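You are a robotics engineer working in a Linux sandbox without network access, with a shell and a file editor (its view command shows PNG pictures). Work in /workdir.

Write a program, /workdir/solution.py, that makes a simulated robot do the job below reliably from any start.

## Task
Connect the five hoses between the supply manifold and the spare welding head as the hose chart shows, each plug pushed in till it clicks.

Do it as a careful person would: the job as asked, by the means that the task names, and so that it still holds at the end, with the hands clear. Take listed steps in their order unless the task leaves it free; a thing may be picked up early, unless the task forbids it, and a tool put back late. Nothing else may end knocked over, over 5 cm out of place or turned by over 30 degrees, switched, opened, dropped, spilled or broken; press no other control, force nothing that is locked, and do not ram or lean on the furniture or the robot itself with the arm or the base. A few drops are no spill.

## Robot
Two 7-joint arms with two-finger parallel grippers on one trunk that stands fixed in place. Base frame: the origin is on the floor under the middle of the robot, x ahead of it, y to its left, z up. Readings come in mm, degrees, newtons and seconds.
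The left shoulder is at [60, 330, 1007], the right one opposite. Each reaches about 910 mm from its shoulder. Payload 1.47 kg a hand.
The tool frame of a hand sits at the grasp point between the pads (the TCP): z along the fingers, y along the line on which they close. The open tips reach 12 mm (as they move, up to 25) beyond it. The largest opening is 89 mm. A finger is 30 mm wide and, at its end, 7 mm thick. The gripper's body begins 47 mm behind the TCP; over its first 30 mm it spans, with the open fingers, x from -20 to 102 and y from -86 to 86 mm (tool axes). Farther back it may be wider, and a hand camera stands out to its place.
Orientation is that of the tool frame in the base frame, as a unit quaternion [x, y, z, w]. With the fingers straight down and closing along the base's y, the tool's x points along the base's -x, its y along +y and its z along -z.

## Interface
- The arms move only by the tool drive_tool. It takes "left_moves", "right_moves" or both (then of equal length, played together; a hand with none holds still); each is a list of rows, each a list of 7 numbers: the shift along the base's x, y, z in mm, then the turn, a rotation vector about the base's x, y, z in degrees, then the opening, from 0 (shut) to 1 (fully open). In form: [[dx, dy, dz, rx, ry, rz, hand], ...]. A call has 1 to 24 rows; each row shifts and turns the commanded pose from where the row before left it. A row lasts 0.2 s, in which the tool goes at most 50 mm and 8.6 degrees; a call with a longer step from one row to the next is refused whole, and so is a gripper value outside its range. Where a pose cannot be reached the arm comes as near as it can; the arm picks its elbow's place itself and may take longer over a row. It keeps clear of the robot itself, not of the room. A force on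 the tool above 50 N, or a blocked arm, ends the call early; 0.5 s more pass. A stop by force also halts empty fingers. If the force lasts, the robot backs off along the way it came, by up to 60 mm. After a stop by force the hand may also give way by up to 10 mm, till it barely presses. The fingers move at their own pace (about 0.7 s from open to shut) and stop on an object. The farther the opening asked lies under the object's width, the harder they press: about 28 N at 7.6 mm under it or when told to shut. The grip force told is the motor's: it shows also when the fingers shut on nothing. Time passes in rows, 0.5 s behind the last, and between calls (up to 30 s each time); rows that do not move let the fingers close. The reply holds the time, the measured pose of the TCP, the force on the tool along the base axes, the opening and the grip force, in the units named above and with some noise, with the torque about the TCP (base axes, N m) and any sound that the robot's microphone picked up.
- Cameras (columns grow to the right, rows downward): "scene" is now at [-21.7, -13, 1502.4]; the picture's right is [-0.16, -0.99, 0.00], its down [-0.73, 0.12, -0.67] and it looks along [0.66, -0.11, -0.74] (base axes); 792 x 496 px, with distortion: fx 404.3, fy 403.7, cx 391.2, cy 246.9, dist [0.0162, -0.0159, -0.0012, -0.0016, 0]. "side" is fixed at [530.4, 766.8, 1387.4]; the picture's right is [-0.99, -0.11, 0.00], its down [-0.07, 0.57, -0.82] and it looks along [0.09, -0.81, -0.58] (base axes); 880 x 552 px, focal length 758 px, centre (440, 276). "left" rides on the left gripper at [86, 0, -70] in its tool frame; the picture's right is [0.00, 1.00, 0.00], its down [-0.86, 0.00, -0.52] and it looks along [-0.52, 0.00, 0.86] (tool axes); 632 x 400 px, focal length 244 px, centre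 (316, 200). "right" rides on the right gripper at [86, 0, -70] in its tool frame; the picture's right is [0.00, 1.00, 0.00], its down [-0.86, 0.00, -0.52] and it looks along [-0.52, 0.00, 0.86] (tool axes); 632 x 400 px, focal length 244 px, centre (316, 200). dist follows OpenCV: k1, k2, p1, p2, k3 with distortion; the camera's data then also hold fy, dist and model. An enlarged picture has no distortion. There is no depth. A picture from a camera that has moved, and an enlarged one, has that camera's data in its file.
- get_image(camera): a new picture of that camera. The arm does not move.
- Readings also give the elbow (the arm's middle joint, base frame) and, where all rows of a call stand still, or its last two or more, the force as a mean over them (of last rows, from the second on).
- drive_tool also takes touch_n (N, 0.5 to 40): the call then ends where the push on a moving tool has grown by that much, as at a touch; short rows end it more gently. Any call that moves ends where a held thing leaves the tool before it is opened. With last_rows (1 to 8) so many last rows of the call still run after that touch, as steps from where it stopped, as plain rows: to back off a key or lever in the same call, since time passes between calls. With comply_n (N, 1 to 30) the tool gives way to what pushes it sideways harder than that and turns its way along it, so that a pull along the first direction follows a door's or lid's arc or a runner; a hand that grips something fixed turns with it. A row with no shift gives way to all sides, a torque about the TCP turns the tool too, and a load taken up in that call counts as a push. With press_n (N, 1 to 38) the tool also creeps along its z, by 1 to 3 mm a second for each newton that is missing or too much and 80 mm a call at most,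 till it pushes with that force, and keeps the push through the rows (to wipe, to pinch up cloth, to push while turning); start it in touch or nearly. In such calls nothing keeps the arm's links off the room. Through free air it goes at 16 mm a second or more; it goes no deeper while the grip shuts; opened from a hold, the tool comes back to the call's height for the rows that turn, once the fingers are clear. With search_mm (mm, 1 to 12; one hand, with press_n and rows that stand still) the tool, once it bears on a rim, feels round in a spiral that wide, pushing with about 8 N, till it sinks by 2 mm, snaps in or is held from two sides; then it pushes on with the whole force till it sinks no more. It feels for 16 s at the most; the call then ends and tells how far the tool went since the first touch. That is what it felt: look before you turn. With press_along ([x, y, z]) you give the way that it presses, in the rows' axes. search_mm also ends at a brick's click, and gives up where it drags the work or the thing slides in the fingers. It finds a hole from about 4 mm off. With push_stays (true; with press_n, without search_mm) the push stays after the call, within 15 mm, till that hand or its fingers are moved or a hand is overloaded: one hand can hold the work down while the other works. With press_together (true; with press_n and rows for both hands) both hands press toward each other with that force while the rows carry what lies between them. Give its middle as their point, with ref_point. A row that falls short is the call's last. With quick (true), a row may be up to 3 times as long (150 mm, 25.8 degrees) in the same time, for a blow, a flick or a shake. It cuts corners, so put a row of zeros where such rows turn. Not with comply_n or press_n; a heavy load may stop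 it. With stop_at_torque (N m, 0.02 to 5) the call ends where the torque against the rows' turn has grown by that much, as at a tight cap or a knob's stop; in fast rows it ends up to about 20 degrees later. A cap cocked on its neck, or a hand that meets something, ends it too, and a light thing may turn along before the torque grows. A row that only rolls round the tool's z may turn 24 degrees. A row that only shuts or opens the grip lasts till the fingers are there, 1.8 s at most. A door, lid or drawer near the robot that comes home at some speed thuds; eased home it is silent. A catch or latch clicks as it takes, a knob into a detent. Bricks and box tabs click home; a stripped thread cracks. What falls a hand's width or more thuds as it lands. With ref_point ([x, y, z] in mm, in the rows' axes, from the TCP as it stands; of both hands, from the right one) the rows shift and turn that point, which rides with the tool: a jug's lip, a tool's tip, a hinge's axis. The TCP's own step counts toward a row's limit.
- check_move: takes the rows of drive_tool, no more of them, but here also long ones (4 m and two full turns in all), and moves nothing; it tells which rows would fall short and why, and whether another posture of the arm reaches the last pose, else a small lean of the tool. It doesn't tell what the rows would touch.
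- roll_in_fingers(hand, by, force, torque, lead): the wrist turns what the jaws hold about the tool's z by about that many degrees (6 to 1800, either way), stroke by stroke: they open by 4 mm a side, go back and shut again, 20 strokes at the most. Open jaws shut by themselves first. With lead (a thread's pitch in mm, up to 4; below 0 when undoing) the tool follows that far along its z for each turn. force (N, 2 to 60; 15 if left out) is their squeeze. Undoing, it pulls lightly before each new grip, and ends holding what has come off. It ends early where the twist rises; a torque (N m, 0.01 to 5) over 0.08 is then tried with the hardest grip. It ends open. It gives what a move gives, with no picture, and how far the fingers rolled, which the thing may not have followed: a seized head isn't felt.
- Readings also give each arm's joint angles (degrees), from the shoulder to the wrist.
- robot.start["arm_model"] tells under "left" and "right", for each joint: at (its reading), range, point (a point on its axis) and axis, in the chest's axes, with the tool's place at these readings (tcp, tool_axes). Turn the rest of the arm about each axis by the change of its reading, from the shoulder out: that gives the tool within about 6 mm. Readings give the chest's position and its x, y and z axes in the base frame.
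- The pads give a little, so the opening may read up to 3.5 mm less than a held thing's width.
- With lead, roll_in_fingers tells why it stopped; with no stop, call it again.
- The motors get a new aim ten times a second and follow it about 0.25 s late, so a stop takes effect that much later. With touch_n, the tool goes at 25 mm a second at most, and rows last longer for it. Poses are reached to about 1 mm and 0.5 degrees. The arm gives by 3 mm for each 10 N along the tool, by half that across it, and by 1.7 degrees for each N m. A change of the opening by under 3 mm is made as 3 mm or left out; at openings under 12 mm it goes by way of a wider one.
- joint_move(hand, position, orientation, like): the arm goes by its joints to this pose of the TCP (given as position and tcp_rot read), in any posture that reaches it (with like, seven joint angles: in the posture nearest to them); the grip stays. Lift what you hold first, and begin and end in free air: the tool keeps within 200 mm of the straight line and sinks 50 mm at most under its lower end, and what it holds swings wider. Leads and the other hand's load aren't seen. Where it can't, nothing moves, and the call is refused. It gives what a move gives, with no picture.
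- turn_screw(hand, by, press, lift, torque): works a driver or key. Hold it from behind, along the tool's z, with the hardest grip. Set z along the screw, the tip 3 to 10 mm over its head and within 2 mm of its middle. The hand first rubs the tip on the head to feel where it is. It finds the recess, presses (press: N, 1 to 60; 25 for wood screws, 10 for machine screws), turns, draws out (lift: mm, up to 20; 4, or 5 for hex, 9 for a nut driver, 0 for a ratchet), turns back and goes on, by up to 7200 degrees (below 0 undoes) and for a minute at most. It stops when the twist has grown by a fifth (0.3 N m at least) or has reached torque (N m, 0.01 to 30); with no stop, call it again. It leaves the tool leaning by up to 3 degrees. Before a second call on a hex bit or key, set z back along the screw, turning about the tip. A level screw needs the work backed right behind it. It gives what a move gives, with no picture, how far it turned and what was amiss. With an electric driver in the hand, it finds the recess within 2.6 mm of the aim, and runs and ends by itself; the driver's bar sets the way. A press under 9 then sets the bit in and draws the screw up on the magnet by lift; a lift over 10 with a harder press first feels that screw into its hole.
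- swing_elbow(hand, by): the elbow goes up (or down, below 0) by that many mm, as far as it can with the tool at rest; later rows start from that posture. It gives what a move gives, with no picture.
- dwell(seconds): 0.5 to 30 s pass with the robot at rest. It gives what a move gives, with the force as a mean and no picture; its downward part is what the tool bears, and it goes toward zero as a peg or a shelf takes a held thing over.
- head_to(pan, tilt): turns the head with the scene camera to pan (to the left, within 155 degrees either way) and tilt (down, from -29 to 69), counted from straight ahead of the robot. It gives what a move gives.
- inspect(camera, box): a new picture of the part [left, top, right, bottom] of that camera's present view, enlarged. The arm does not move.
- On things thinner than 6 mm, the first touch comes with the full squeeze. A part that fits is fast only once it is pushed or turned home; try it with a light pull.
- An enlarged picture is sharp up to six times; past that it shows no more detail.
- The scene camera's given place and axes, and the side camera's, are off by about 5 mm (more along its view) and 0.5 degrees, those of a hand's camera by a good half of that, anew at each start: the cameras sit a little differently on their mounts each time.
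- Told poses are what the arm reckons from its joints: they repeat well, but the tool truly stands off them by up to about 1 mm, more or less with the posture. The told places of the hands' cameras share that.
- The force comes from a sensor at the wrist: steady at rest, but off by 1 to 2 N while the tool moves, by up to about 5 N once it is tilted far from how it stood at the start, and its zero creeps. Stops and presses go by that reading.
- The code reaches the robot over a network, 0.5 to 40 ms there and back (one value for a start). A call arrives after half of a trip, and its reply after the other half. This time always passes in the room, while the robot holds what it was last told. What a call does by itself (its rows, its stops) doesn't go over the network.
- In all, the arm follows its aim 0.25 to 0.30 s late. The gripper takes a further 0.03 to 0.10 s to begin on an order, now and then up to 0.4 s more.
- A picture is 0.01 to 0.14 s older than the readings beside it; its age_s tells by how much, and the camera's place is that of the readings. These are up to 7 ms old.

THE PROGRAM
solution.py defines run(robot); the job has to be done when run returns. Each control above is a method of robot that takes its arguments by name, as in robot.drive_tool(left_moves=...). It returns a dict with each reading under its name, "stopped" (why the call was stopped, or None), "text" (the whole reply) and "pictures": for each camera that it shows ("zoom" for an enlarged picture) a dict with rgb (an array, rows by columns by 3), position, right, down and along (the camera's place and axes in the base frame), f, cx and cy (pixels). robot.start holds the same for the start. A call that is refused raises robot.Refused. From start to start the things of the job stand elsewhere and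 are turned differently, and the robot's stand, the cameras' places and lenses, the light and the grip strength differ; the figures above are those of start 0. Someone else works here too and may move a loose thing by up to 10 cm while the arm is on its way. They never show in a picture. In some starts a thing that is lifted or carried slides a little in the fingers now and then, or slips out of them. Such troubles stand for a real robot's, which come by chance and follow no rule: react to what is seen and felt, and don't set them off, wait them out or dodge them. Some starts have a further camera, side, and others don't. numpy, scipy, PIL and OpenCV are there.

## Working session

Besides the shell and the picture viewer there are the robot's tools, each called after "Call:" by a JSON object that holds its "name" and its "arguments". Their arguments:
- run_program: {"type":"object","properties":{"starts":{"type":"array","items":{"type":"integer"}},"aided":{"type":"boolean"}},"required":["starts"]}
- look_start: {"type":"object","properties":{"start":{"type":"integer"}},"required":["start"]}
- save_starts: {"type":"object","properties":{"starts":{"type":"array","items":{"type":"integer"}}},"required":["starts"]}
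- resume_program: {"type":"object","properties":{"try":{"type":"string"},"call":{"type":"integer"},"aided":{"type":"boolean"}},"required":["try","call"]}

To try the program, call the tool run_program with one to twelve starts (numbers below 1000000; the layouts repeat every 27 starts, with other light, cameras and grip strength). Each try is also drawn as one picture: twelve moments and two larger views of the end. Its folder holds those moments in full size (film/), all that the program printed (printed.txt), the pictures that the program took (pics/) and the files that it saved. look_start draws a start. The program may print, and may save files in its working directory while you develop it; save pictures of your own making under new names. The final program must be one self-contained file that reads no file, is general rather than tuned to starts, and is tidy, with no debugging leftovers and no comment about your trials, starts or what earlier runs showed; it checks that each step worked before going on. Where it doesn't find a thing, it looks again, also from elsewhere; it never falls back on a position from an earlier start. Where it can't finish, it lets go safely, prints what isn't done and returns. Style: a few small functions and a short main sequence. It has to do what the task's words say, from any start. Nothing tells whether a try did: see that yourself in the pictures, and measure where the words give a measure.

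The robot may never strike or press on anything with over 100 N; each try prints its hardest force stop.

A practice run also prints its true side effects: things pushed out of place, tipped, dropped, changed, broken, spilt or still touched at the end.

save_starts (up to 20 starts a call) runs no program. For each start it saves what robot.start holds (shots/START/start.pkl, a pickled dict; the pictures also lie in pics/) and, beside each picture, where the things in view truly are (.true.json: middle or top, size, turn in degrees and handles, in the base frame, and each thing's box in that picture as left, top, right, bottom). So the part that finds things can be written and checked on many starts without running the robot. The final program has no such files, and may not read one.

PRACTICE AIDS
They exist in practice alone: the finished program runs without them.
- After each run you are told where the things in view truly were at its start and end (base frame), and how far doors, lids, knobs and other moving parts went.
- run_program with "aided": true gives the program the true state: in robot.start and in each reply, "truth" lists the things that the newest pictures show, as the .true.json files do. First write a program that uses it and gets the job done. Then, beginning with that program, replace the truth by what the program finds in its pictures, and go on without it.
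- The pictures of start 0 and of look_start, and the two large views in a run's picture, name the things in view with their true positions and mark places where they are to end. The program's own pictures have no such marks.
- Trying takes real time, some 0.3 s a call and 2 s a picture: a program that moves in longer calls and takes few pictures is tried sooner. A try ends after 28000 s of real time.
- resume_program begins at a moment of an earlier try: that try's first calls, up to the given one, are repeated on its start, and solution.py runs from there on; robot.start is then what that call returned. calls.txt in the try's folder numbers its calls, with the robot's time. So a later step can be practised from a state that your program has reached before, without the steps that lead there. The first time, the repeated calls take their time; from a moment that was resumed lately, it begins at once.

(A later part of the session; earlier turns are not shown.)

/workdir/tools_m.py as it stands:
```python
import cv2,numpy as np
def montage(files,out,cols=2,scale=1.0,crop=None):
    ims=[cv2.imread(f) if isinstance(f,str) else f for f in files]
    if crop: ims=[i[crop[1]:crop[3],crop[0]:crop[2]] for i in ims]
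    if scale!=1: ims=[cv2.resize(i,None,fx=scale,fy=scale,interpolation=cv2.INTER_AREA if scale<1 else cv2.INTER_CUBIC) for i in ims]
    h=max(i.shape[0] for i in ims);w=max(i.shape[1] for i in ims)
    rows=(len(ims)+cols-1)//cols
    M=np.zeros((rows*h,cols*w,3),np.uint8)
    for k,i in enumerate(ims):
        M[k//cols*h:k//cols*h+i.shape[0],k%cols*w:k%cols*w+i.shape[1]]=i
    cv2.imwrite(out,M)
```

Call:
{"name": "run_program", "arguments": {"starts": [0], "aided": true}}

```text
start 0: the program ran to its end; ended at 15 s after 16 calls; force stops 0; side effects: none; picture: runs/003_start0/film.png
truly, at the start (base frame, mm): blue hose middle [695.0, 156.0, 746.0]; blue hose plug middle [771.0, 22.0, 747.0], turned -30.0 degrees; blue hose plug middle [731.0, 43.0, 747.0], turned 149.0 degrees; red hose middle [672.0, -244.0, 744.0]; red hose plug middle [634.0, -102.0, 747.0], turned -150.0 degrees; red hose plug middle [673.0, -79.0, 747.0], turned 37.0 degrees; green hose middle [630.0, 154.0, 744.0]; green hose plug middle [686.0, -1.0, 747.0], turned -36.0 degrees; green hose plug middle [641.0, -11.0, 747.0], turned -126.0 degrees; yellow hose middle [570.0, -135.0, 744.0]; yellow hose plug middle [525.0, 23.0, 747.0], turned 48.0 degrees; yellow hose plug middle [570.0, 29.0, 747.0], turned 151.0 degrees; white hose middle [781.0, -374.0, 744.0]; white hose plug middle [625.0, -425.0, 747.0], turned -92.0 degrees; white hose plug middle [617.0, -380.0, 747.0], turned 100.0 degrees
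truly, at the end (base frame, mm): blue hose middle [695.0, 156.0, 746.0]; blue hose plug middle [771.0, 22.0, 747.0], turned -30.0 degrees; blue hose plug middle [731.0, 43.0, 747.0], turned 149.0 degrees; red hose middle [672.0, -244.0, 744.0]; red hose plug middle [634.0, -102.0, 747.0], turned -150.0 degrees; red hose plug middle [673.0, -79.0, 747.0], turned 37.0 degrees; green hose middle [630.0, 154.0, 744.0]; green hose plug middle [686.0, -1.0, 747.0], turned -36.0 degrees; green hose plug middle [641.0, -11.0, 747.0], turned -126.0 degrees; yellow hose middle [570.0, -135.0, 744.0]; yellow hose plug middle [525.0, 23.0, 747.0], turned 48.0 degrees; yellow hose plug middle [570.0, 29.0, 747.0], turned 151.0 degrees; white hose middle [781.0, -374.0, 744.0]; white hose plug middle [625.0, -425.0, 747.0], turned -92.0 degrees; white hose plug middle [617.0, -380.0, 747.0], turned 100.0 degrees; hose chart middle [978.0, 158.0, 873.0], turned -92.0 degrees
que: [-0.01, -0.01, 0.0]
right_finger_gap: 88.7
right_gripper_force: 0.1
right_joint angles: [57.9, -49.8, -53.9, 131.9, -38.3, 84.5, -159.2]
right_elbow: [-12.1, -525.0, 1219.9]
left joints allow a turn about the tool's z of: [70.0, -280.0]
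chest position: [-0.1, -0.1, 1006.9]
chest axes: [[1.0, 0.0, 0.0], [0.0, 1.0, 0.0], [0.0, 0.0, 1.0]]
head pan, tilt: [-9.1, 47.9] []
3.16 times; it has an f, cx and cy of its own
{'position': array([550.2, 179.8, 827.7]), 'right': array([-0.0012,  1.    ,  0.001 ]), 'down': array([ 4.812e-01, -2.000e-04,  8.765e-01]), 'along': array([ 0.8765,  0.0015, -0.4812]), 'f': 771.6, 'cx': 316.0, 'cy': 223.7, 'age_s': 0.024, 'rgb': (400, 632, 3)}
clock: 12.4
left_position: [660.4, 179.8, 810.0]
left_tcp_rot: [-0.001, 0.966, 0.001, 0.26]
left_contact_force: [-0.1, 0.0, 0.1]
left_ft_torque: [0.01, 0.0, 0.0]
left_finger_gap: 88.7
left_gripper_force: 0.0
left_joint angles: [145.4, -44.7, -125.7, 111.4, -87.3, 34.7, -104.5]
left_elbow: [271.9, 424.0, 1194.1]
right_position: [559.7, -100.9, 830.0]
right_tcp_rot: [0.002, 1.0, -0.002, -0.002]
right_contact_force: [0.3, 0.2, 0.1]
right_ft_torque: [-0.03, 0.02, 0.0]
right_finger_gap: 88.7
right_gripper_force: 0.1
right_joint angles: [156.1, -40.3, -122.7, 105.5, -40.2, 57.6, -129.2]
right_elbow: [271.0, -374.9, 1212.0]
right joints allow a turn about the tool's z of: [310.0, -50.0]
chest position: [0.0, -0.1, 1006.9]
chest axes: [[1.0, 0.0001, -0.0001], [-0.0001, 1.0, 0.0], [0.0001, 0.0, 1.0]]
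head pan, tilt: [-9.1, 47.9] []
clock: 14.8
left_position: [660.3, 179.7, 810.2]
left_tcp_rot: [-0.001, 0.966, 0.001, 0.26]
left_contact_force: [0.1, -0.1, 0.3]
left_ft_torque: [0.03, 0.04, 0.01]
left_finger_gap: 88.7
left_gripper_force: 0.0
left_joint angles: [145.4, -44.6, -125.6, 111.4, -87.3, 34.7, -104.5]
left_elbow: [271.9, 424.0, 1194.1]
right_position: [560.3, -134.0, 843.9]
right_tcp_rot: [-0.505, 0.863, 0.003, 0.003]
right_contact_force: [-0.2, 0.1, 0.0]
right_ft_torque: [-0.02, -0.03, -0.01]
right_finger_gap: 88.7
right_gripper_force: 0.0
right_joint angles: [140.1, -88.7, -79.1, 104.8, -85.8, 99.7, -175.4]
right_elbow: [317.9, -477.9, 1023.9]
right hand out of reach, approached as far as the arm can: row 9 (row 9: joint 7 at its end (1 is at the shoulder); short by 4.0 mm and 7.0 degrees)
right joints allow a turn about the tool's z of: [350.0, 0.0]
chest position: [-0.1, -0.2, 1006.9]
chest axes: [[1.0, -0.0002, 0.0], [0.0002, 1.0, 0.0], [0.0, 0.0, 1.0]]
head pan, tilt: [-9.1, 47.9] []
```

```bash
cd /workdir; ls runs/003_start0 runs/003_start0/pics; cat runs/003_start0/calls.txt | cut -c1-150; python3 -c "
from tools_m import *
import glob
fs=sorted(glob.glob('runs/003_start0/pics/*.png'));print(fs)
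"
```

```text
runs/003_start0:
calls.txt
film
film.png
log.pkl
pics
printed.txt
solution.py

runs/003_start0/pics:
000_left.json
000_left.png
000_right.json
000_right.png
000_scene.json
000_scene.png
000_side.json
000_side.png
003_scene.json
003_scene.png
004_zoom.json
004_zoom.png
005_zoom.json
005_zoom.png
007_left.json
007_left.png
008_zoom.json
008_zoom.png
011_left.json
011_left.png
012_zoom.json
012_zoom.png
014_right.json
014_right.png
017_right.json
017_right.png
018_side.json
018_side.png
1 1.8 s drive_tool
2 4.1 s drive_tool
3 4.1 s get_image
4 4.2 s inspect
5 4.2 s inspect
6 7.6 s drive_tool
7 7.6 s get_image
8 7.6 s inspect
9 9.8 s drive_tool
10 9.8 s get_image
11 9.8 s inspect
12 12.4 s drive_tool
13 12.4 s get_image
14 14.8 s drive_tool
15 14.8 s get_image
16 14.9 s get_image
['runs/003_start0/pics/000_left.png', 'runs/003_start0/pics/000_right.png', 'runs/003_start0/pics/000_scene.png', 'runs/003_start0/pics/000_side.png', 'runs/003_start0/pics/003_scene.png', 'runs/003_start0/pics/004_zoom.png', 'runs/003_start0/pics/005_zoom.png', 'runs/003_start0/pics/007_left.png', 'runs/003_start0/pics/008_zoom.png', 'runs/003_start0/pics/011_left.png', 'runs/003_start0/pics/012_zoom.png', 'runs/003_start0/pics/014_right.png', 'runs/003_start0/pics/017_right.png', 'runs/003_start0/pics/018_side.png']
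```

```bash
cd /workdir; python3 -c "
from tools_m import *
d='runs/003_start0/pics/'
montage([d+x+'.png' for x in ['004_zoom','005_zoom','007_left','008_zoom','011_left','012_zoom','014_right','017_right']],'tmp/a.png',cols=2)
"
```

```text
(no output)
```

View /workdir/tmp/a.png

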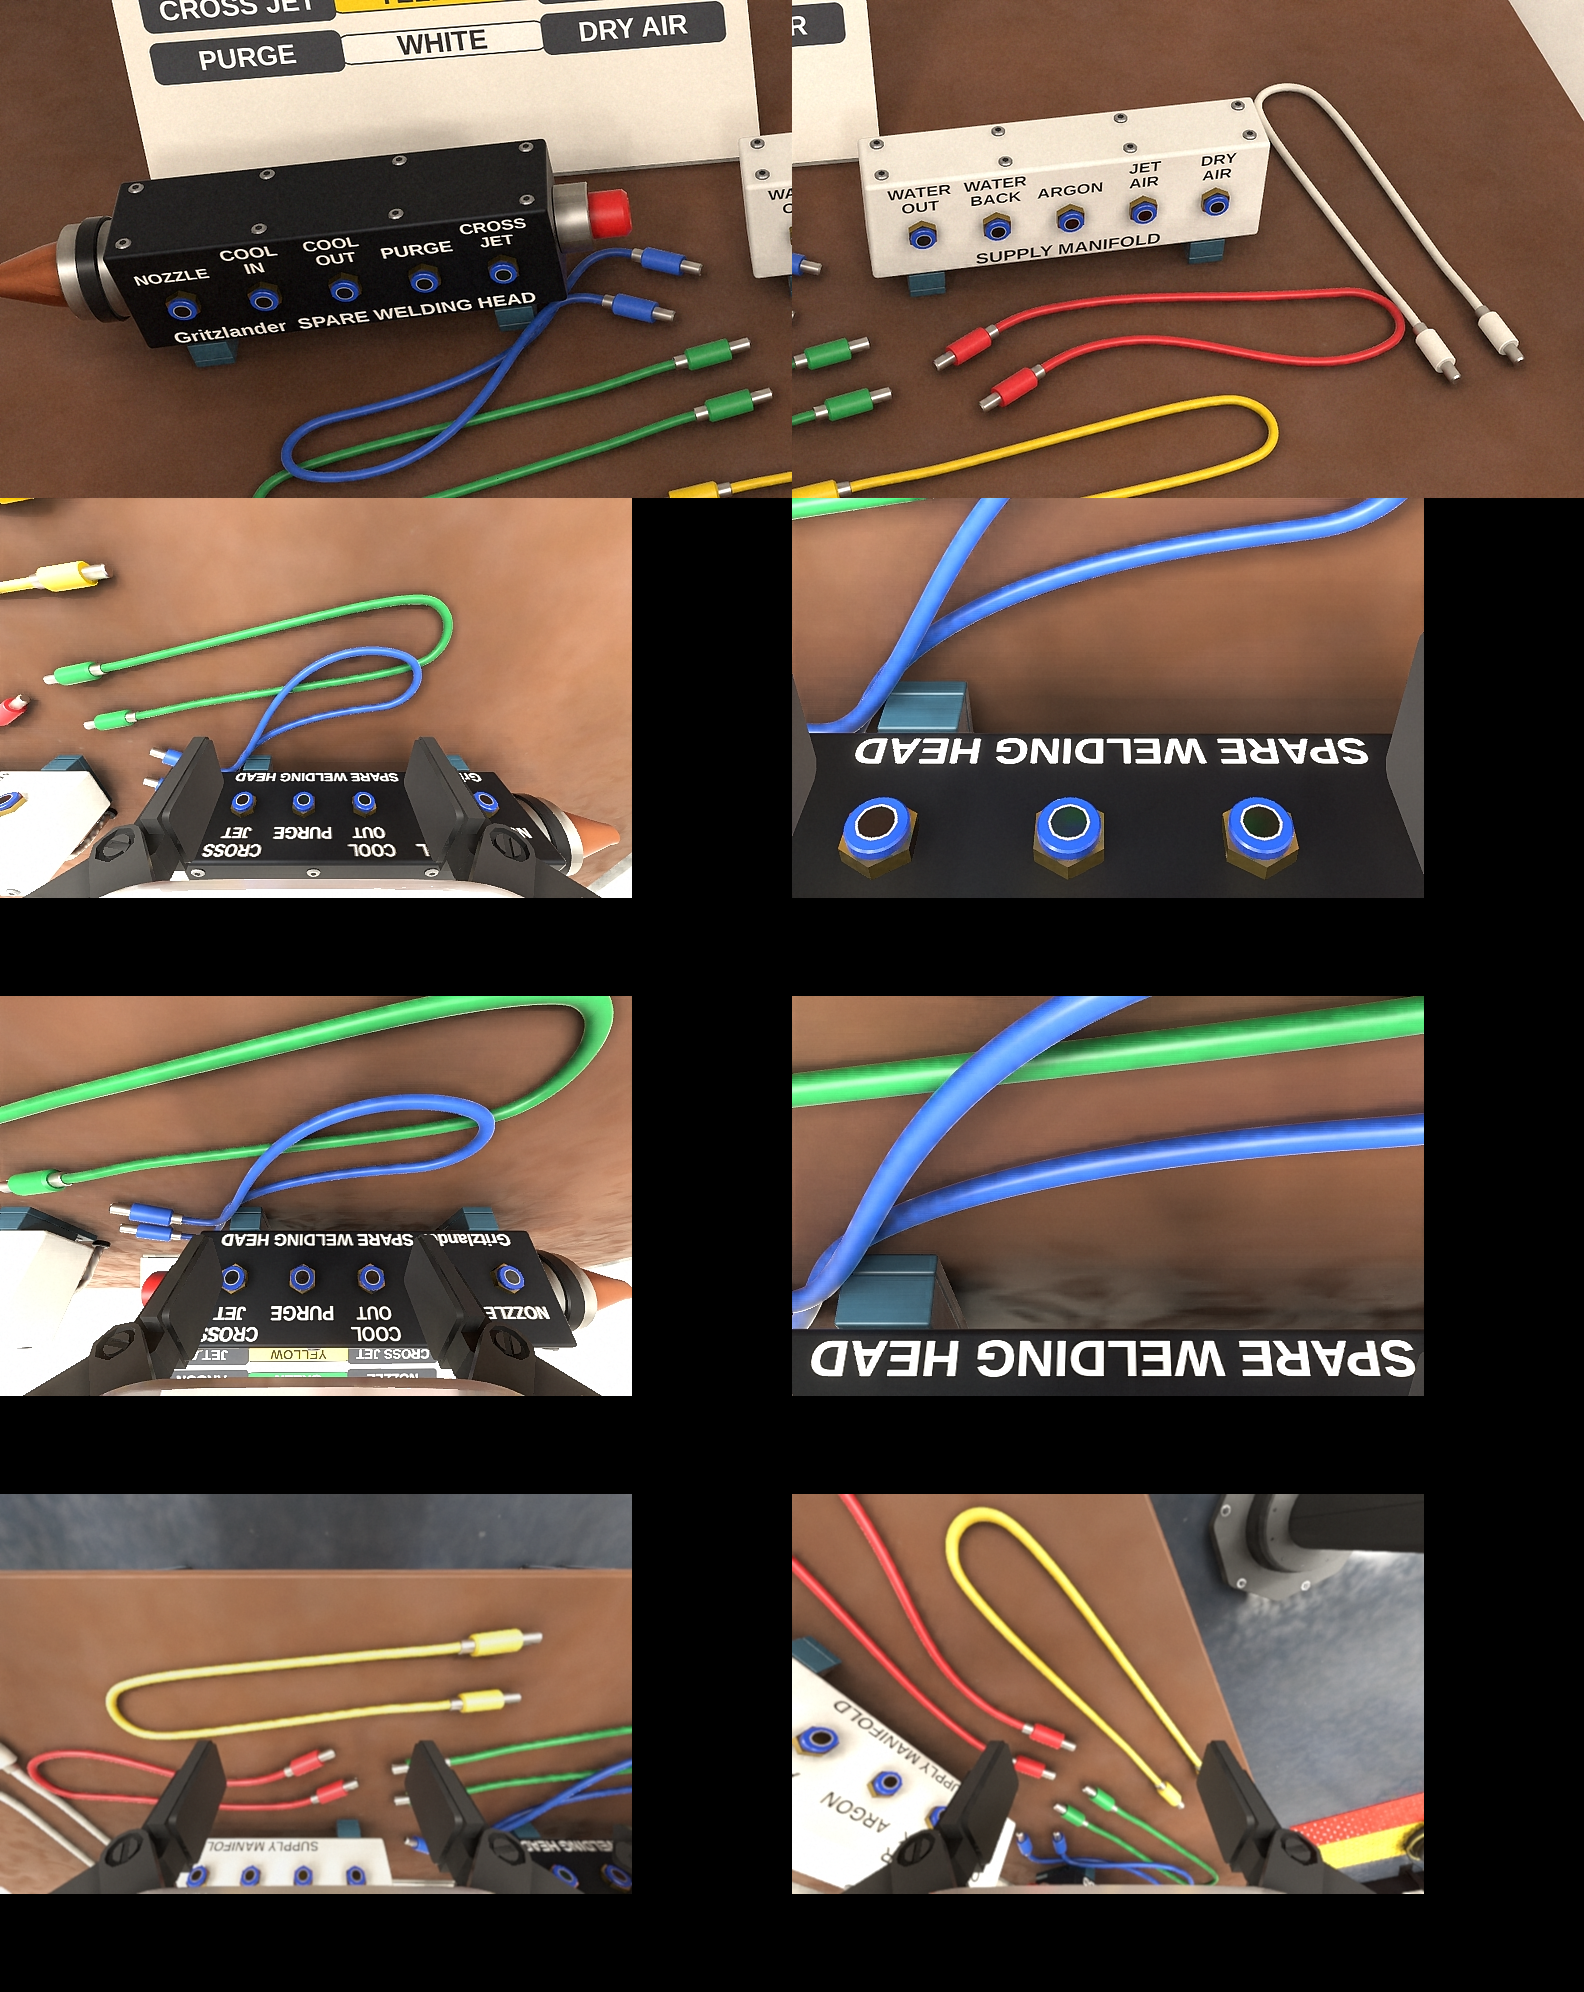

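```bash
cd /workdir; cat > geo.py <<'E'
import numpy as np, json, cv2
def load(path):
    c=json.load(open(path+'.json'))
    c={k:(np.array(v) if isinstance(v,list) else v) for k,v in c.items()}
    c['rgb']=cv2.imread(path+'.png')[:,:,::-1].copy()
    return c
def ray(c,u,v):
    d=c['along']+c['right']*(u-c['cx'])/c['f']+c['down']*(v-c['cy'])/c.get('fy',c['f'])
    return d/np.linalg.norm(d)
def proj(c,P):
    d=np.asarray(P,float)-c['position']
    z=d@c['along']
    return np.stack([c['cx']+c['f']*(d@c['right'])/z,c['cy']+c.get('fy',c['f'])*(d@c['down'])/z],-1)
def tri(obs):
    A=np.zeros((3,3));b=np.zeros(3)
    for c,u,v in obs:
        d=ray(c,u,v);M=np.eye(3)-np.outer(d,d);A+=M;b+=M@c['position']
    P=np.linalg.solve(A,b)
    return P,[np.round(proj(c,P)-(u,v),1) for c,u,v in obs]
def onz(c,u,v,z):
    d=ray(c,u,v);return c['position']+d*(z-c['position'][2])/d[2]
E
python3 - <<'E'
import sys;sys.path.insert(0,'/workdir')
from geo import *
d='/workdir/runs/003_start0/pics/'
a=load(d+'008_zoom');b=load(d+'011_left');s=load(d+'004_zoom');l=load(d+'007_left');m=load(d+'005_zoom');r1=load(d+'014_right');r2=load(d+'017_right')
for pa,pb,ps in [((883-792,819-498),(232,1277-996),(503,273)),((1070-792,819-498),(302,1277-996),(424,282)),((1256-792,819-498),(372,1277-996),(344,291))]:
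    print(tri([(a,*pa),(b,*pb)]),tri([(a,*pa),(b,*pb),(s,*ps)]))
print('screws')
print(tri([(l,198,873-498),(s,526,147)]),tri([(l,198,873-498),(s,531,199)]))
print(tri([(l,313,873-498),(s,396,213)]))
print('lower edge',tri([(b,570,1346-996),(s,104,260)]), tri([(b,545,1231-996),(s,148,347)]))
print('man',tri([(r1,356,1875-1494),(m,922-792,240)]),tri([(r2,890-792,1782-1494),(m,996-792,229)]),tri([(r2,820-792,1738-1494),(m,1070-792,220)]))
for u,v in [(467,1645),(474,1644),(522,1639),(541,1637)]: print(onz(r1,u,v-1494,747))
E
python3 -c "
from tools_m import *
ims=[cv2.imread(f'shots/{i}/pics/000_side.png')[120:552,0:600] for i in range(14,20)]
montage(ims,'tmp/a.png',cols=3,scale=0.85)"
```

```text
(array([721.70936519, 123.57060732, 796.12487566]), [array([-1.5, -0.3]), array([0.6, 0. ])]) (array([733.68608015, 122.4066418 , 795.55423932]), [array([ 1.7, 27.5]), array([4. , 2.4]), array([ 8.3, 12.7])])
(array([721.85399096, 170.66205813, 796.11883872]), [array([-0.1, -0. ]), array([ 0.1, -0. ])]) (array([737.43853546, 171.78998454, 793.40822134]), [array([ 6.2, 29. ]), array([2.7, 0.2]), array([ 8. , 10.7])])
(array([721.63885819, 217.62504118, 796.21879234]), [array([ 1.9, -0.3]), array([-0.7,  0. ])]) (array([740.82406484, 222.71599931, 791.3807783 ]), [array([10.8, 29.9]), array([ 0.3, -1.8]), array([5.9, 9.4])])
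screws
(array([787.00479903,  94.01438564, 838.69405147]), [array([ 7.4, 27. ]), array([18.8, 26.3])]) (array([754.8232408 ,  98.71364404, 839.36679141]), [array([2.9, 8.8]), array([6.2, 7.8])])
(array([768.39969724, 182.00698544, 831.14380911]), [array([5.3, 4.5]), array([7.7, 3.6])])
lower edge (array([748.74759801, 355.57812866, 837.8103107 ]), [array([-1.2,  0.4]), array([-0.8,  0.9])]) (array([739.09510612, 357.67161693, 762.80036734]), [array([-9.1,  7.1]), array([-6.4, 11.6])])
man (array([759.87913016, -62.44940365, 782.22145088]), [array([-1.5,  0.9]), array([-2.1,  1.5])]) (array([ 833.11903421, -127.49162575,  728.3720208 ]), [array([10.6, -2.7]), array([  6.4, -10.6])]) (array([ 847.1724105 , -192.88177901,  718.85412671]), [array([23.7,  2.1]), array([ 18. , -14.1])])
[529.39128182  -2.80911917 747.        ]
[528.72741695   1.49870505 747.        ]
[525.47256879  31.03710195 747.        ]
[524.19118667  42.53624543 747.        ]
```

View /workdir/tmp/a.png

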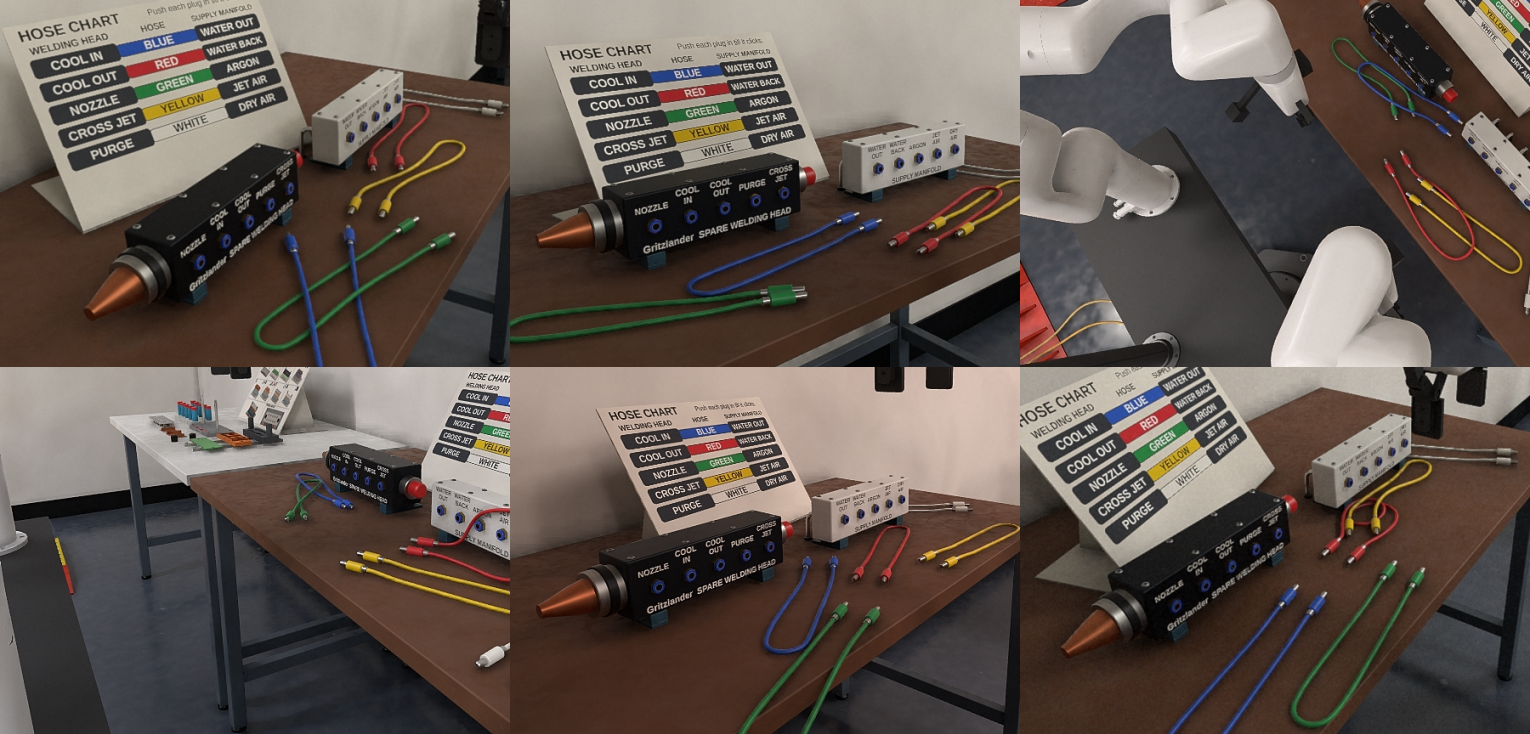

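```bash
cd /workdir; python3 - <<'E'
import sys;sys.path.insert(0,'/workdir')
from geo import *
from scipy.optimize import minimize
d='/workdir/runs/003_start0/pics/'
b=load(d+'011_left');l=load(d+'007_left')
def rect(c,o,e1,e2,U,V):
    P=o+U[...,None]*e1+V[...,None]*e2
    p=proj(c,P).astype(np.float32)
    return cv2.remap(cv2.GaussianBlur(cv2.cvtColor(c['rgb'],cv2.COLOR_RGB2GRAY),(0,0),1).astype(np.float32),p[...,0]-.5,p[...,1]-.5,cv2.INTER_LINEAR)
U,V=np.meshgrid(np.arange(-55,55,.5),np.arange(-34,34,.5))
mask=(np.abs(V)>16)
def cost(x):
    t,yaw=np.radians(x[1:3])
    n=np.array([-np.cos(t)*np.cos(yaw),-np.cos(t)*np.sin(yaw),np.sin(t)]);e1=np.array([-np.sin(yaw),np.cos(yaw),0]);e2=np.cross(e1,n)
    o=np.array([721.8,170.7,796.1])-n*x[0]
    A=rect(b,o,e1,e2,U,V)[mask];B=rect(l,o,e1,e2,U,V)[mask]
    return -np.corrcoef(A,B)[0,1]
best=min(((cost([dd,t,0]),dd,t) for dd in range(4,18) for t in range(0,40,2)))
print(best)
r=minimize(cost,[best[1],best[2],0.1],method='Nelder-Mead');print(r.x,r.fun)
E
python3 - <<'E'
import pickle,numpy as np
for s in range(27):
    d=pickle.load(open(f'/workdir/shots/{s}/start.pkl','rb'))
    print(s,d['chest position'],d['left_position'],d['right_position'],d['head pan, tilt'],d['pictures']['scene']['position'],'side' in d['pictures'], round(d['pictures']['left']['f']),round(d['pictures']['right']['f']),d['arm_model']['left']['point'][0], 'dist' in d['pictures']['left'])
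E
```

```text
(np.float64(-0.9567517737427913), 10, 0)
[9.50001548e+00 1.67730641e-04 1.03335023e-01] -0.9633858603871337
0 [-0.1, -0.1, 1006.9] [411.6, 211.1, 1024.4] [440.1, -144.3, 1036.1] [-9.1, 47.9] [ -21.7  -13.  1502.4] True 244 244 [60.0, 330.0, 0.0] False
1 [0.1, 0.2, 1007.0] [359.5, 155.6, 1111.6] [422.7, -188.1, 1083.0] [2.4, 46.2] [ -19.3    3.4 1504.7] True 244 244 [60.0, 330.0, 0.0] False
2 [-0.0, 0.1, 1007.0] [435.8, 155.2, 1059.5] [425.8, -182.5, 1061.0] [-2.5, 45.6] [ -18.7   -3.6 1505.7] True 244 244 [60.0, 330.0, 0.0] False
3 [-0.1, 0.1, 1006.9] [440.3, 144.1, 1042.6] [423.4, -188.0, 1037.3] [2.6, 46.2] [ -19.3    3.7 1504.8] True 244 244 [60.0, 330.0, 0.0] False
4 [-0.0, 0.1, 1006.9] [370.4, 126.6, 1077.0] [353.6, -169.1, 1098.8] [-8.3, 51.1] [ -24.6  -11.2 1497.9] True 244 244 [60.0, 330.0, 0.0] False
5 [-0.2, -0.1, 1007.1] [373.4, 118.5, 1069.6] [433.9, -161.2, 1028.1] [-2.7, 48.2] [ -21.1   -3.8 1501.9] True 244 244 [60.0, 330.0, 0.0] False
6 [0.0, -0.1, 1006.9] [348.8, 177.3, 1127.6] [416.7, -201.7, 1082.5] [-0.4, 47.8] [-2.0600e+01 -6.0000e-01  1.5025e+03] True 244 244 [60.0, 330.0, 0.0] False
7 [0.0, -0.1, 1007.3] [375.0, 112.3, 1118.8] [407.0, -220.5, 1061.2] [7.1, 39.9] [ -14.9   10.9 1514.2] True 244 244 [60.0, 330.0, 0.0] False
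8 [0.1, -0.2, 1007.0] [471.6, 241.0, 1022.9] [415.0, -206.3, 1070.6] [0.4, 47.3] [-1.8200e+01  6.0000e-01  1.5011e+03] True 244 244 [60.0, 330.0, 0.0] False
9 [-0.1, -0.1, 1007.1] [430.8, 169.1, 1049.2] [410.8, -213.2, 1029.3] [0.7, 46.7] [-1.970e+01  1.000e+00  1.504e+03] True 244 244 [60.0, 330.0, 0.0] False
10 [0.0, 0.1, 1007.2] [411.7, 212.9, 1072.7] [372.4, -121.4, 1083.7] [-3.2, 48.1] [ -21.1   -4.5 1502. ] True 244 244 [60.0, 330.0, 0.0] False
11 [0.1, 0.1, 1006.8] [361.5, 150.3, 1087.2] [416.5, -202.7, 1048.9] [-4.2, 47.7] [ -17.1   -6.2 1498.7] True 244 244 [60.0, 330.0, 0.0] False
12 [0.1, -0.1, 1006.9] [430.0, 171.0, 1046.2] [416.9, -201.4, 1026.9] [2.8, 48.2] [ -21.1    4.  1501.9] True 244 244 [60.0, 330.0, 0.0] False
13 [-0.1, -0.2, 1006.9] [449.7, 209.5, 1081.8] [423.1, -187.9, 1046.4] [-1.0, 46.7] [-1.9600e+01 -1.4000e+00  1.5041e+03] True 244 244 [60.0, 330.0, 0.0] False
14 [0.1, -0.1, 1007.2] [426.9, 179.0, 1067.3] [341.8, -191.1, 1123.1] [0.4, 47.1] [-2.0100e+01  5.0000e-01  1.5034e+03] True 244 244 [60.0, 330.0, 0.0] False
15 [-0.0, 0.0, 1007.0] [364.4, 141.8, 1106.7] [419.5, -196.2, 1042.2] [-0.4, 48.0] [-2.0700e+01 -6.0000e-01  1.5023e+03] True 244 244 [60.0, 330.0, 0.0] False
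16 [-0.0, -0.2, 1006.9] [429.9, 171.6, 1030.6] [346.5, -182.6, 1118.8] [-5.5, 47.7] [ -21.    -7.7 1502.6] True 244 244 [60.0, 330.0, 0.0] False
17 [-0.2, -0.0, 1006.9] [442.9, 134.5, 1034.9] [360.5, -153.2, 1089.8] [0.4, 45.9] [-1.8900e+01  5.0000e-01  1.5052e+03] True 244 244 [60.0, 330.0, 0.0] False
18 [-0.3, -0.0, 1007.0] [425.3, 181.7, 1061.1] [370.6, -125.8, 1113.3] [5.7, 48.7] [ -21.9    8.  1501.2] True 244 244 [60.0, 330.0, 0.0] False
19 [0.0, -0.0, 1007.0] [436.7, 153.9, 1067.5] [351.6, -171.9, 1104.0] [5.7, 48.2] [ -21.4    8.1 1501.9] True 244 244 [60.0, 330.0, 0.0] False
20 [-0.0, 0.1, 1007.1] [414.7, 207.3, 1042.6] [408.9, -216.8, 1027.1] [1.7, 46.6] [ -19.6    2.5 1504.1] True 244 244 [60.0, 330.0, 0.0] False
21 [-0.1, -0.1, 1007.0] [414.6, 206.7, 1064.0] [369.3, -129.8, 1073.7] [2.8, 49.9] [ -22.7    3.9 1499.5] True 244 244 [60.0, 330.0, 0.0] False
22 [0.1, -0.2, 1006.9] [432.9, 163.1, 1065.0] [427.6, -177.7, 1066.2] [6.8, 36.5] [ -12.6   10.6 1519.4] True 244 244 [60.0, 330.0, 0.0] False
23 [-0.0, 0.0, 1007.0] [371.1, 124.6, 1086.3] [442.5, -215.0, 1090.4] [-8.0, 51.9] [ -25.4  -10.8 1496.8] True 244 244 [60.0, 330.0, 0.0] False
24 [-0.1, -0.1, 1006.8] [351.4, 173.6, 1123.4] [354.6, -167.2, 1116.9] [-5.0, 49.2] [ -22.3   -7.  1500.5] True 244 244 [60.0, 330.0, 0.0] False
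25 [0.0, -0.1, 1007.1] [355.7, 164.4, 1102.5] [429.4, -172.2, 1036.6] [-2.6, 47.3] [ -20.2   -3.7 1503.2] True 244 244 [60.0, 330.0, 0.0] False
26 [0.1, -0.2, 1007.0] [363.5, 146.0, 1112.9] [359.9, -153.8, 1113.4] [3.7, 48.4] [ -21.4    5.2 1501.5] True 244 244 [60.0, 330.0, 0.0] False
```

```bash
cd /workdir; cat > explib.py <<'E'
import numpy as np, pickle
from scipy.spatial.transform import Rotation as Rot
DOWN=Rot.from_quat([0,1,0,0])
def unit(v): v=np.asarray(v,float); return v/np.linalg.norm(v)
def RZ(a): return Rot.from_euler('z',a,degrees=True)
def RY(a): return Rot.from_euler('y',a,degrees=True)
def RX(a): return Rot.from_euler('x',a,degrees=True)
def tool(az,tilt=15,roll=0):
    # camera on the tip side
    return RZ(az)*RX(roll)*RY(-tilt)*RZ(180)*DOWN
class B:
    def __init__(s,robot):
        s.r=robot;s.st=dict(robot.start);s.g={'left':1.,'right':1.}
    def pose(s,h): return np.array(s.st[h+'_position']),Rot.from_quat(s.st[h+'_tcp_rot'])
    def rows(s,h,rows,tag='',**k):
        r=s.r.drive_tool(**{h+'_moves':[list(map(float,x)) for x in rows]},**k);s.st.update(r);s.g[h]=rows[-1][6]
        s.say(h,r,tag);return r
    def say(s,h,r,tag=''):
        extra=[l for l in r['text'].split('\n') if not l.startswith(('left_','right_','chest','head pan','clock','left joints','right joints'))]
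        print(tag,r['clock'],h,r[h+'_position'],'F',r[h+'_contact_force'],'T',r[h+'_ft_torque'],'gap',r[h+'_finger_gap'],r[h+'_gripper_force'],'q',np.round(r[h+'_joint angles']).astype(int).tolist(),r['stopped'],extra)
    def move(s,h,p=None,R=None,g=None,step=40,rv=None,tag='',**k):
        p0,R0=s.pose(h)
        g=s.g[h] if g is None else g
        d=np.zeros(3) if p is None else np.array(p)-p0
        if rv is None: rv=np.zeros(3) if R is None else (R*R0.inv()).as_rotvec(degrees=True)
        rv=np.array(rv,float)
        n=int(max(1,np.ceil(np.linalg.norm(d)/step),np.ceil(np.linalg.norm(rv)/8)))
        rows=[[*(d/n),*(rv/n),g]]*n
        for i in range(0,n,24):
            r=s.rows(h,rows[i:i+24],tag,**k)
            if r['stopped']: break
        return r
    def grip(s,h,g): return s.rows(h,[[0,0,0,0,0,0,g]],'grip')
    def pic(s,c): return s.r.get_image(camera=c)['pictures'][c]
    def zoom(s,c,b): return s.r.inspect(camera=c,box=[int(x) for x in b])['pictures']['zoom']
    def zoomat(s,c,P,w):
        cam=s.pic(c);d=np.asarray(P)-cam['position'];z=d@cam['along'];u=cam['cx']+cam['f']*(d@cam['right'])/z;v=cam['cy']+cam['f']*(d@cam['down'])/z
        H,W=cam['rgb'].shape[:2];h=w*H/W
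        u=np.clip(u,w/2,W-w/2);v=np.clip(v,h/2,H-h/2)
        return s.zoom(c,[u-w/2,v-h/2,u+w/2,v+h/2])
E
cat > exp.py <<'E'
def run(robot):
    b=B(robot)
    b.move('right',[400,-400,1000],DOWN)
    b.move('left',[520,330,900],rv=[0,0,100])
    for g in (30,14):
        b.grip('left',g/89)
        b.move('left',[520,380,785])
        b.move('left',[520,380,740],touch_n=3,step=3,tag='touch')
        b.move('left',[520,380,800])
    az=-77.5
    a=np.array([np.cos(np.radians(az)),np.sin(np.radians(az)),0])
    c=np.array([641,-11,747.])-7*a
    R=tool(az,15)
    b.move('left',[560,200,900],R,g=32/89)
    b.move('left',c+[0,0,70]-R.apply([0,0,19]),R)
    b.zoomat('left',c,110)
    b.move('left',c+[0,0,25]-R.apply([0,0,19]),R)
    b.zoomat('left',c,110)
    b.move('left',c-R.apply([0,0,15]),R,touch_n=3,step=3,tag='touch')
    b.zoomat('left',c,160)
    b.move('left',b.pose('left')[0]+[0,0,2])
    b.grip('left',0)
    b.zoomat('left',c,160)
    b.move('left',b.pose('left')[0]+[0,0,100])
    b.zoom('left',[236,150,396,250])
    b.pic('side')
    b.move('left',[600,200,860],tool(0,15))
    b.zoom('left',[236,150,396,250])
    b.pic('side');b.pic('scene')
    b.move('right',[600,-80,800],RX(50)*RZ(-90)*DOWN)
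    b.pic('right')
    b.zoomat('right',[600,200,850],110)
    b.pic('side')
E
cat explib.py exp.py > solution.py
```

```text
(no output)
```

Call:
{"name": "run_program", "arguments": {"starts": [0]}}

```text
start 0: the program ran to its end; ended at 35 s after 36 calls; force stops 0; side effects: green hose b is still touched; picture: runs/004_start0/film.png
truly, at the start (base frame, mm): blue hose middle [695.0, 156.0, 746.0]; blue hose plug middle [771.0, 22.0, 747.0], turned -30.0 degrees; blue hose plug middle [731.0, 43.0, 747.0], turned 149.0 degrees; red hose middle [672.0, -244.0, 744.0]; red hose plug middle [634.0, -102.0, 747.0], turned -150.0 degrees; red hose plug middle [673.0, -79.0, 747.0], turned 37.0 degrees; green hose middle [630.0, 154.0, 744.0]; green hose plug middle [686.0, -1.0, 747.0], turned -36.0 degrees; green hose plug middle [641.0, -11.0, 747.0], turned -126.0 degrees; yellow hose middle [570.0, -135.0, 744.0]; yellow hose plug middle [525.0, 23.0, 747.0], turned 48.0 degrees; yellow hose plug middle [570.0, 29.0, 747.0], turned 151.0 degrees; white hose middle [781.0, -374.0, 744.0]; white hose plug middle [625.0, -425.0, 747.0], turned -92.0 degrees; white hose plug middle [617.0, -380.0, 747.0], turned 100.0 degrees
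truly, at the end (base frame, mm): blue hose middle [692.0, 155.0, 744.0]; blue hose plug middle [771.0, 22.0, 747.0], turned -26.0 degrees; blue hose plug middle [729.0, 42.0, 747.0], turned -23.0 degrees; red hose middle [672.0, -244.0, 744.0]; red hose plug middle [634.0, -102.0, 747.0], turned -150.0 degrees; red hose plug middle [673.0, -79.0, 747.0], turned 37.0 degrees; green hose middle [468.0, 208.0, 758.0]; green hose plug middle [626.0, 161.0, 747.0], turned -119.0 degrees; green hose plug middle [611.0, 200.0, 837.0], turned -88.0 degrees; yellow hose middle [570.0, -135.0, 744.0]; yellow hose plug middle [525.0, 23.0, 747.0], turned 48.0 degrees; yellow hose plug middle [570.0, 29.0, 747.0], turned 151.0 degrees; white hose middle [781.0, -374.0, 744.0]; white hose plug middle [617.0, -380.0, 747.0], turned 100.0 degrees; hose chart middle [978.0, 158.0, 873.0], turned -92.0 degrees
row's line, as far along as the tool got"]
 11.9 left [519.9, 380.1, 799.8] F [0.1, -0.2, 0.2] T [0.03, 0.02, 0.0] gap 29.4 0.1 q [49, 25, -56, 128, 32, 41, -109] None []
grip 12.8 left [519.9, 380.2, 799.9] F [0.1, -0.3, 0.4] T [0.05, 0.01, -0.01] gap 13.6 0.0 q [49, 25, -56, 128, 32, 41, -109] None []
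 13.6 left [519.9, 379.9, 785.1] F [0.1, -0.2, 0.4] T [0.05, 0.01, -0.01] gap 13.6 0.0 q [47, 27, -53, 128, 34, 40, -111] None []
touch 15.9 left [520.0, 379.7, 765.2] F [-0.1, -0.4, 0.5] T [0.05, -0.03, 0.0] gap 13.6 0.2 q [44, 29, -49, 128, 37, 38, -113] stopped in row 9 (left hand): the force on the tool changed by as much as was asked; the commanded pose now lies on the row's line, as far along as the tool got ["stopped in row 9 (left hand): the force on the tool changed by as much as was asked; the commanded pose now lies on the row's line, as far along as the tool got"]
 16.8 left [519.5, 381.0, 800.0] F [0.0, -0.4, -0.2] T [0.08, 0.0, 0.0] gap 13.6 0.2 q [48, 24, -54, 128, 31, 41, -108] None []
 18.6 left [560.7, 199.4, 900.8] F [0.0, -0.4, 0.2] T [0.08, -0.01, 0.01] gap 31.6 0.1 q [59, 16, -53, 117, 34, 53, -90] None []
 20.3 left [639.5, -0.1, 834.9] F [0.6, -0.3, 0.3] T [0.05, 0.06, -0.03] gap 31.6 0.1 q [53, 46, -37, 83, 47, 56, -77] None []
 21.3 left [638.3, 2.2, 790.3] F [0.0, -0.1, 0.2] T [0.04, -0.02, -0.01] gap 31.6 0.0 q [52, 50, -36, 84, 50, 52, -80] None []
touch 23.9 left [638.6, -0.8, 767.7] F [0.1, -0.2, 0.6] T [0.03, 0.0, -0.01] gap 31.6 0.1 q [52, 52, -34, 84, 51, 50, -81] stopped in row 10 (left hand): the force on the tool changed by as much as was asked; the commanded pose now lies on the row's line, as far along as the tool got ["stopped in row 10 (left hand): the force on the tool changed by as much as was asked; the commanded pose now lies on the row's line, as far along as the tool got"]
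 24.7 left [638.1, -0.5, 769.7] F [-0.2, -0.2, 0.5] T [0.06, -0.02, 0.01] gap 31.6 0.1 q [52, 52, -34, 84, 51, 50, -81] None []
grip 25.9 left [638.2, -0.4, 769.8] F [-0.2, -0.2, 0.4] T [0.04, -0.02, 0.01] gap 13.9 28.8 q [52, 52, -34, 84, 51, 50, -81] None []
 27.9 left [638.2, -1.1, 868.6] F [-0.2, 0.1, -0.2] T [0.01, -0.04, 0.01] gap 13.9 27.8 q [54, 44, -39, 82, 45, 59, -75] None []
 30.5 left [600.1, 199.6, 859.0] F [-0.1, -0.7, 0.2] T [0.08, 0.0, 0.02] gap 13.9 28.6 q [76, 36, -66, 118, 46, 39, -16] None []
 34.5 right [598.8, -80.5, 799.1] F [0.1, -0.3, 0.2] T [0.02, 0.02, 0.01] gap 88.7 0.1 q [141, -58, -121, 110, 8, 29, -95] None []
```

```bash
cd /workdir; grep touch runs/004_start0/printed.txt | cut -c1-80; python3 -c "
from tools_m import *
import glob
fs=sorted(glob.glob('runs/004_start0/pics/*.png'))[4:];print([f[-13:] for f in fs])
z=[f for f in fs if 'zoom' in f]
r=[f for f in fs if 'right' in f]
s=[cv2.resize(cv2.imread(f),(632,400)) for f in fs if 'side' in f]
montage(z[1:]+r[:1]+s[:2],'tmp/a.png',cols=3,scale=0.8)
"
```

```text
touch 11.1 left [520.0, 380.3, 764.7] F [0.1, -0.1, 0.2] T [0.02, 0.02, 0.0] gap
touch 15.9 left [520.0, 379.7, 765.2] F [-0.1, -0.4, 0.5] T [0.05, -0.03, 0.0] g
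touch 23.9 left [638.6, -0.8, 767.7] F [0.1, -0.2, 0.6] T [0.03, 0.0, -0.01] gap
['/016_left.png', '/017_zoom.png', '/019_left.png', '/020_zoom.png', '/023_left.png', '/024_zoom.png', '/027_left.png', '/028_zoom.png', '/030_zoom.png', '/031_side.png', '/034_zoom.png', '/035_side.png', '036_scene.png', '038_right.png', '039_right.png', '/040_zoom.png', '/041_side.png']
```

View /workdir/tmp/a.png

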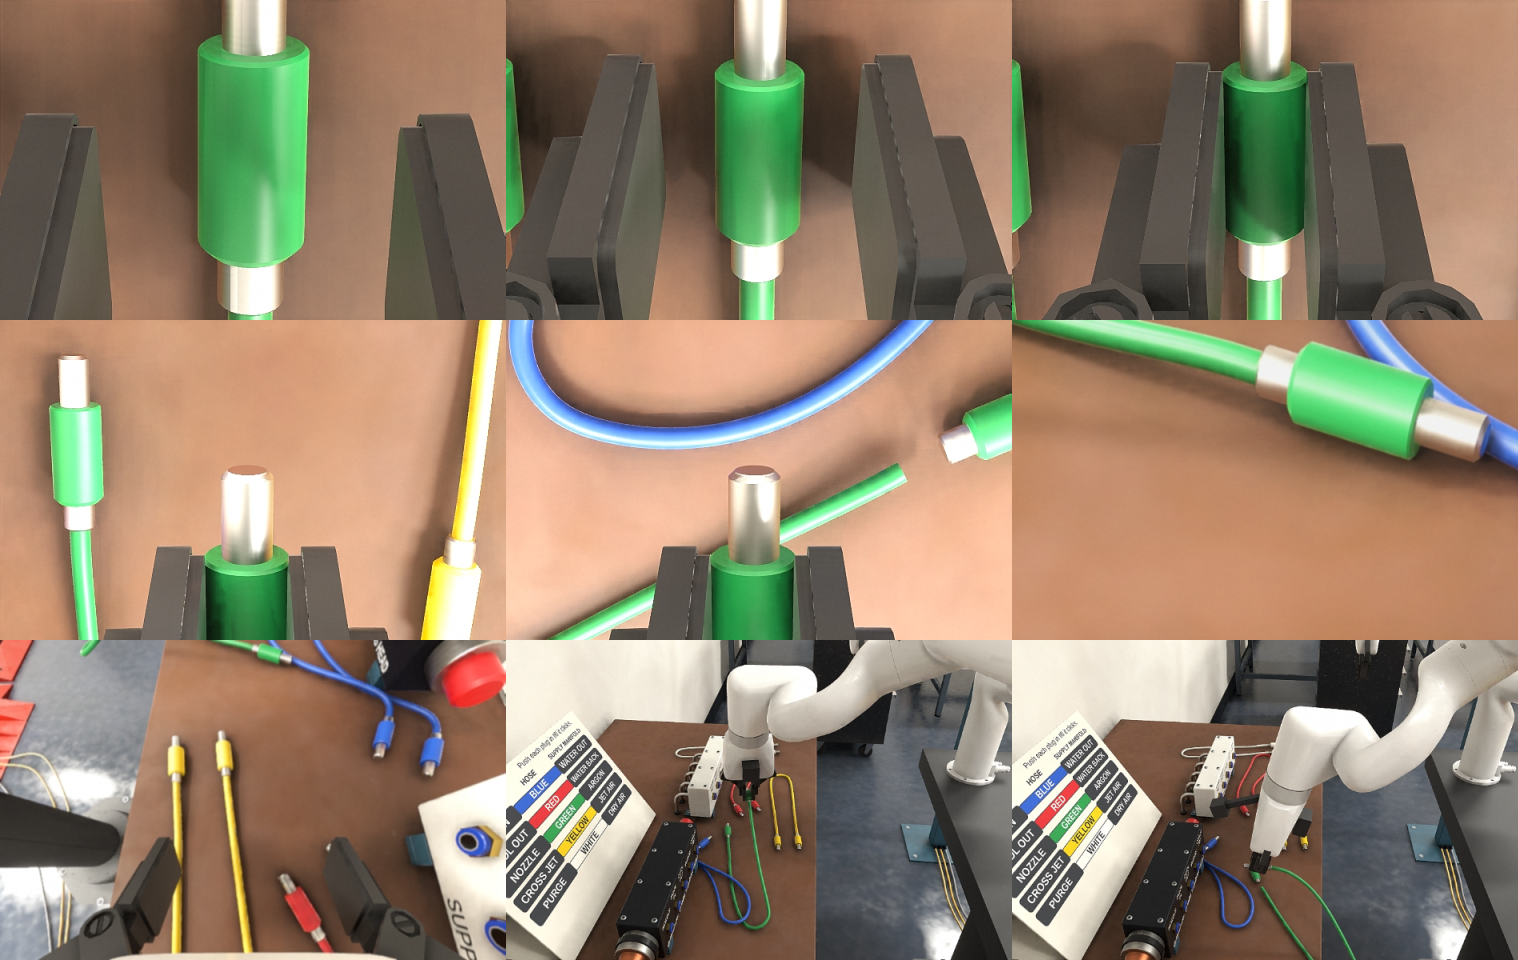

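```bash
cd /workdir; python3 -c "
from tools_m import *
d='runs/004_start0/pics/'
montage([cv2.imread(d+'041_side.png')[100:552,100:800],cv2.resize(cv2.imread(d+'036_scene.png')[130:356,130:480],None,fx=2,fy=2)],'tmp/a.png',cols=2)
"
```

```text
(no output)
```

View /workdir/tmp/a.png

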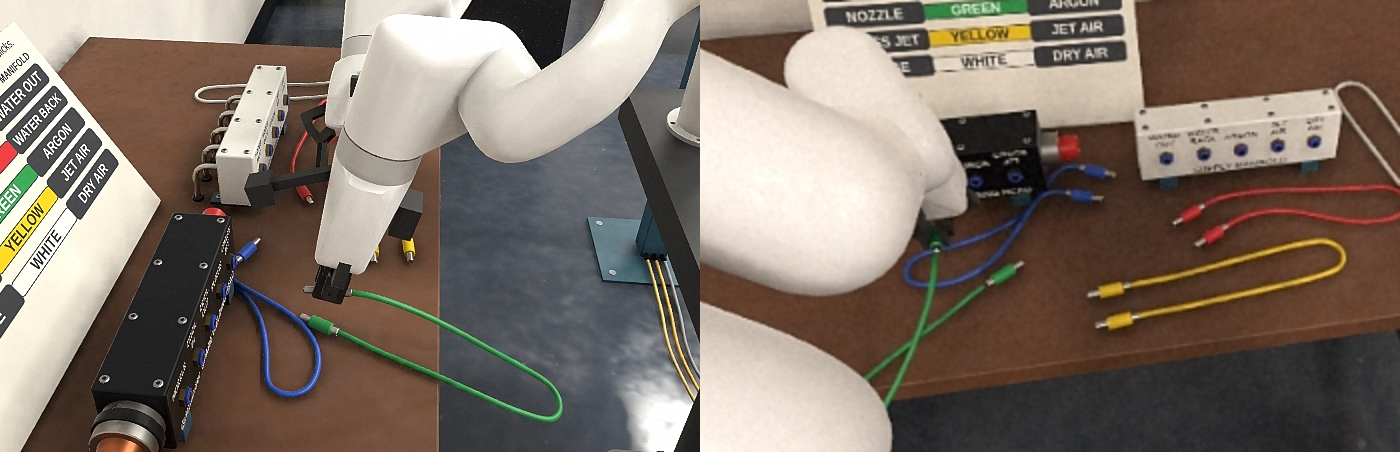

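```bash
cd /workdir; cat > exp.py <<'E'
def tr(b,name):
    r=b.r.get_image(camera='side')
    print('   truth',r['clock'],[(t['centre'],t.get('tilt')) for t in r['truth'] if t['name'].startswith(name)] if isinstance(r['truth'],list) else [(t['centre'],t.get('tilt')) for t in r['truth']['things'] if t['name'].startswith(name)])
def run(robot):
    b=B(robot)
    b.move('right',[400,-400,1000],DOWN)
    b.move('left',[520,330,900],rv=[0,0,100])
    az=-77.5
    a=np.array([np.cos(np.radians(az)),np.sin(np.radians(az)),0])
    c=np.array([641,-11,747.])
    R=tool(az,15)
    b.move('left',[560,200,900],R,g=32/89)
    p=c-11*a+[0,0,21.5]
    b.move('left',p+[0,0,30],R)
    b.move('left',p,R,step=10)
    b.grip('left',0)
    for h in (100,100,100,100):
        b.move('left',b.pose('left')[0]+[-25,40,h],step=20)
        tr(b,'green')
    robot.dwell(seconds=5);tr(b,'green')
    port=np.array([721.7,217.6,796.2])
    q=port-[32,0,-21.5]
    b.move('left',q+[-40,0,200],tool(0,15),step=20)
    tr(b,'green')
    b.move('left',q+[-40,0,0],tool(0,15),step=20)
    b.zoom('left',[236,80,396,250]);tr(b,'green')
    b.move('left',q+[-15,0,0],tool(0,15),step=20)
    b.zoom('left',[236,150,396,250])
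    b.move('left',q+[-3,0,0],tool(0,15),step=20)
    b.zoom('left',[236,150,396,250])
    for i in range(8):
        r=b.rows('left',[[1.5,0,0,0,0,0,0]]*2+[[0]*7]*3,'ins')
        if abs(r['left_contact_force'][0])>25: break
    b.zoom('left',[236,150,396,250]);tr(b,'green')
    for i in range(3):
        r=b.rows('left',[[-1.5,0,0,0,0,0,0]]*2+[[0]*7]*3,'pull')
        if r['left_contact_force'][0]>6: break
    b.grip('left',30/89)
    b.move('left',b.pose('left')[0]+[-20,0,80],step=20)
    b.pic('left')
    b.move('left',[500,420,950])
    tr(b,'green')
    robot.dwell(seconds=10);tr(b,'green')
    b.zoom('scene',[160,150,410,330])
E
cat explib.py exp.py > solution.py
```

```text
(no output)
```

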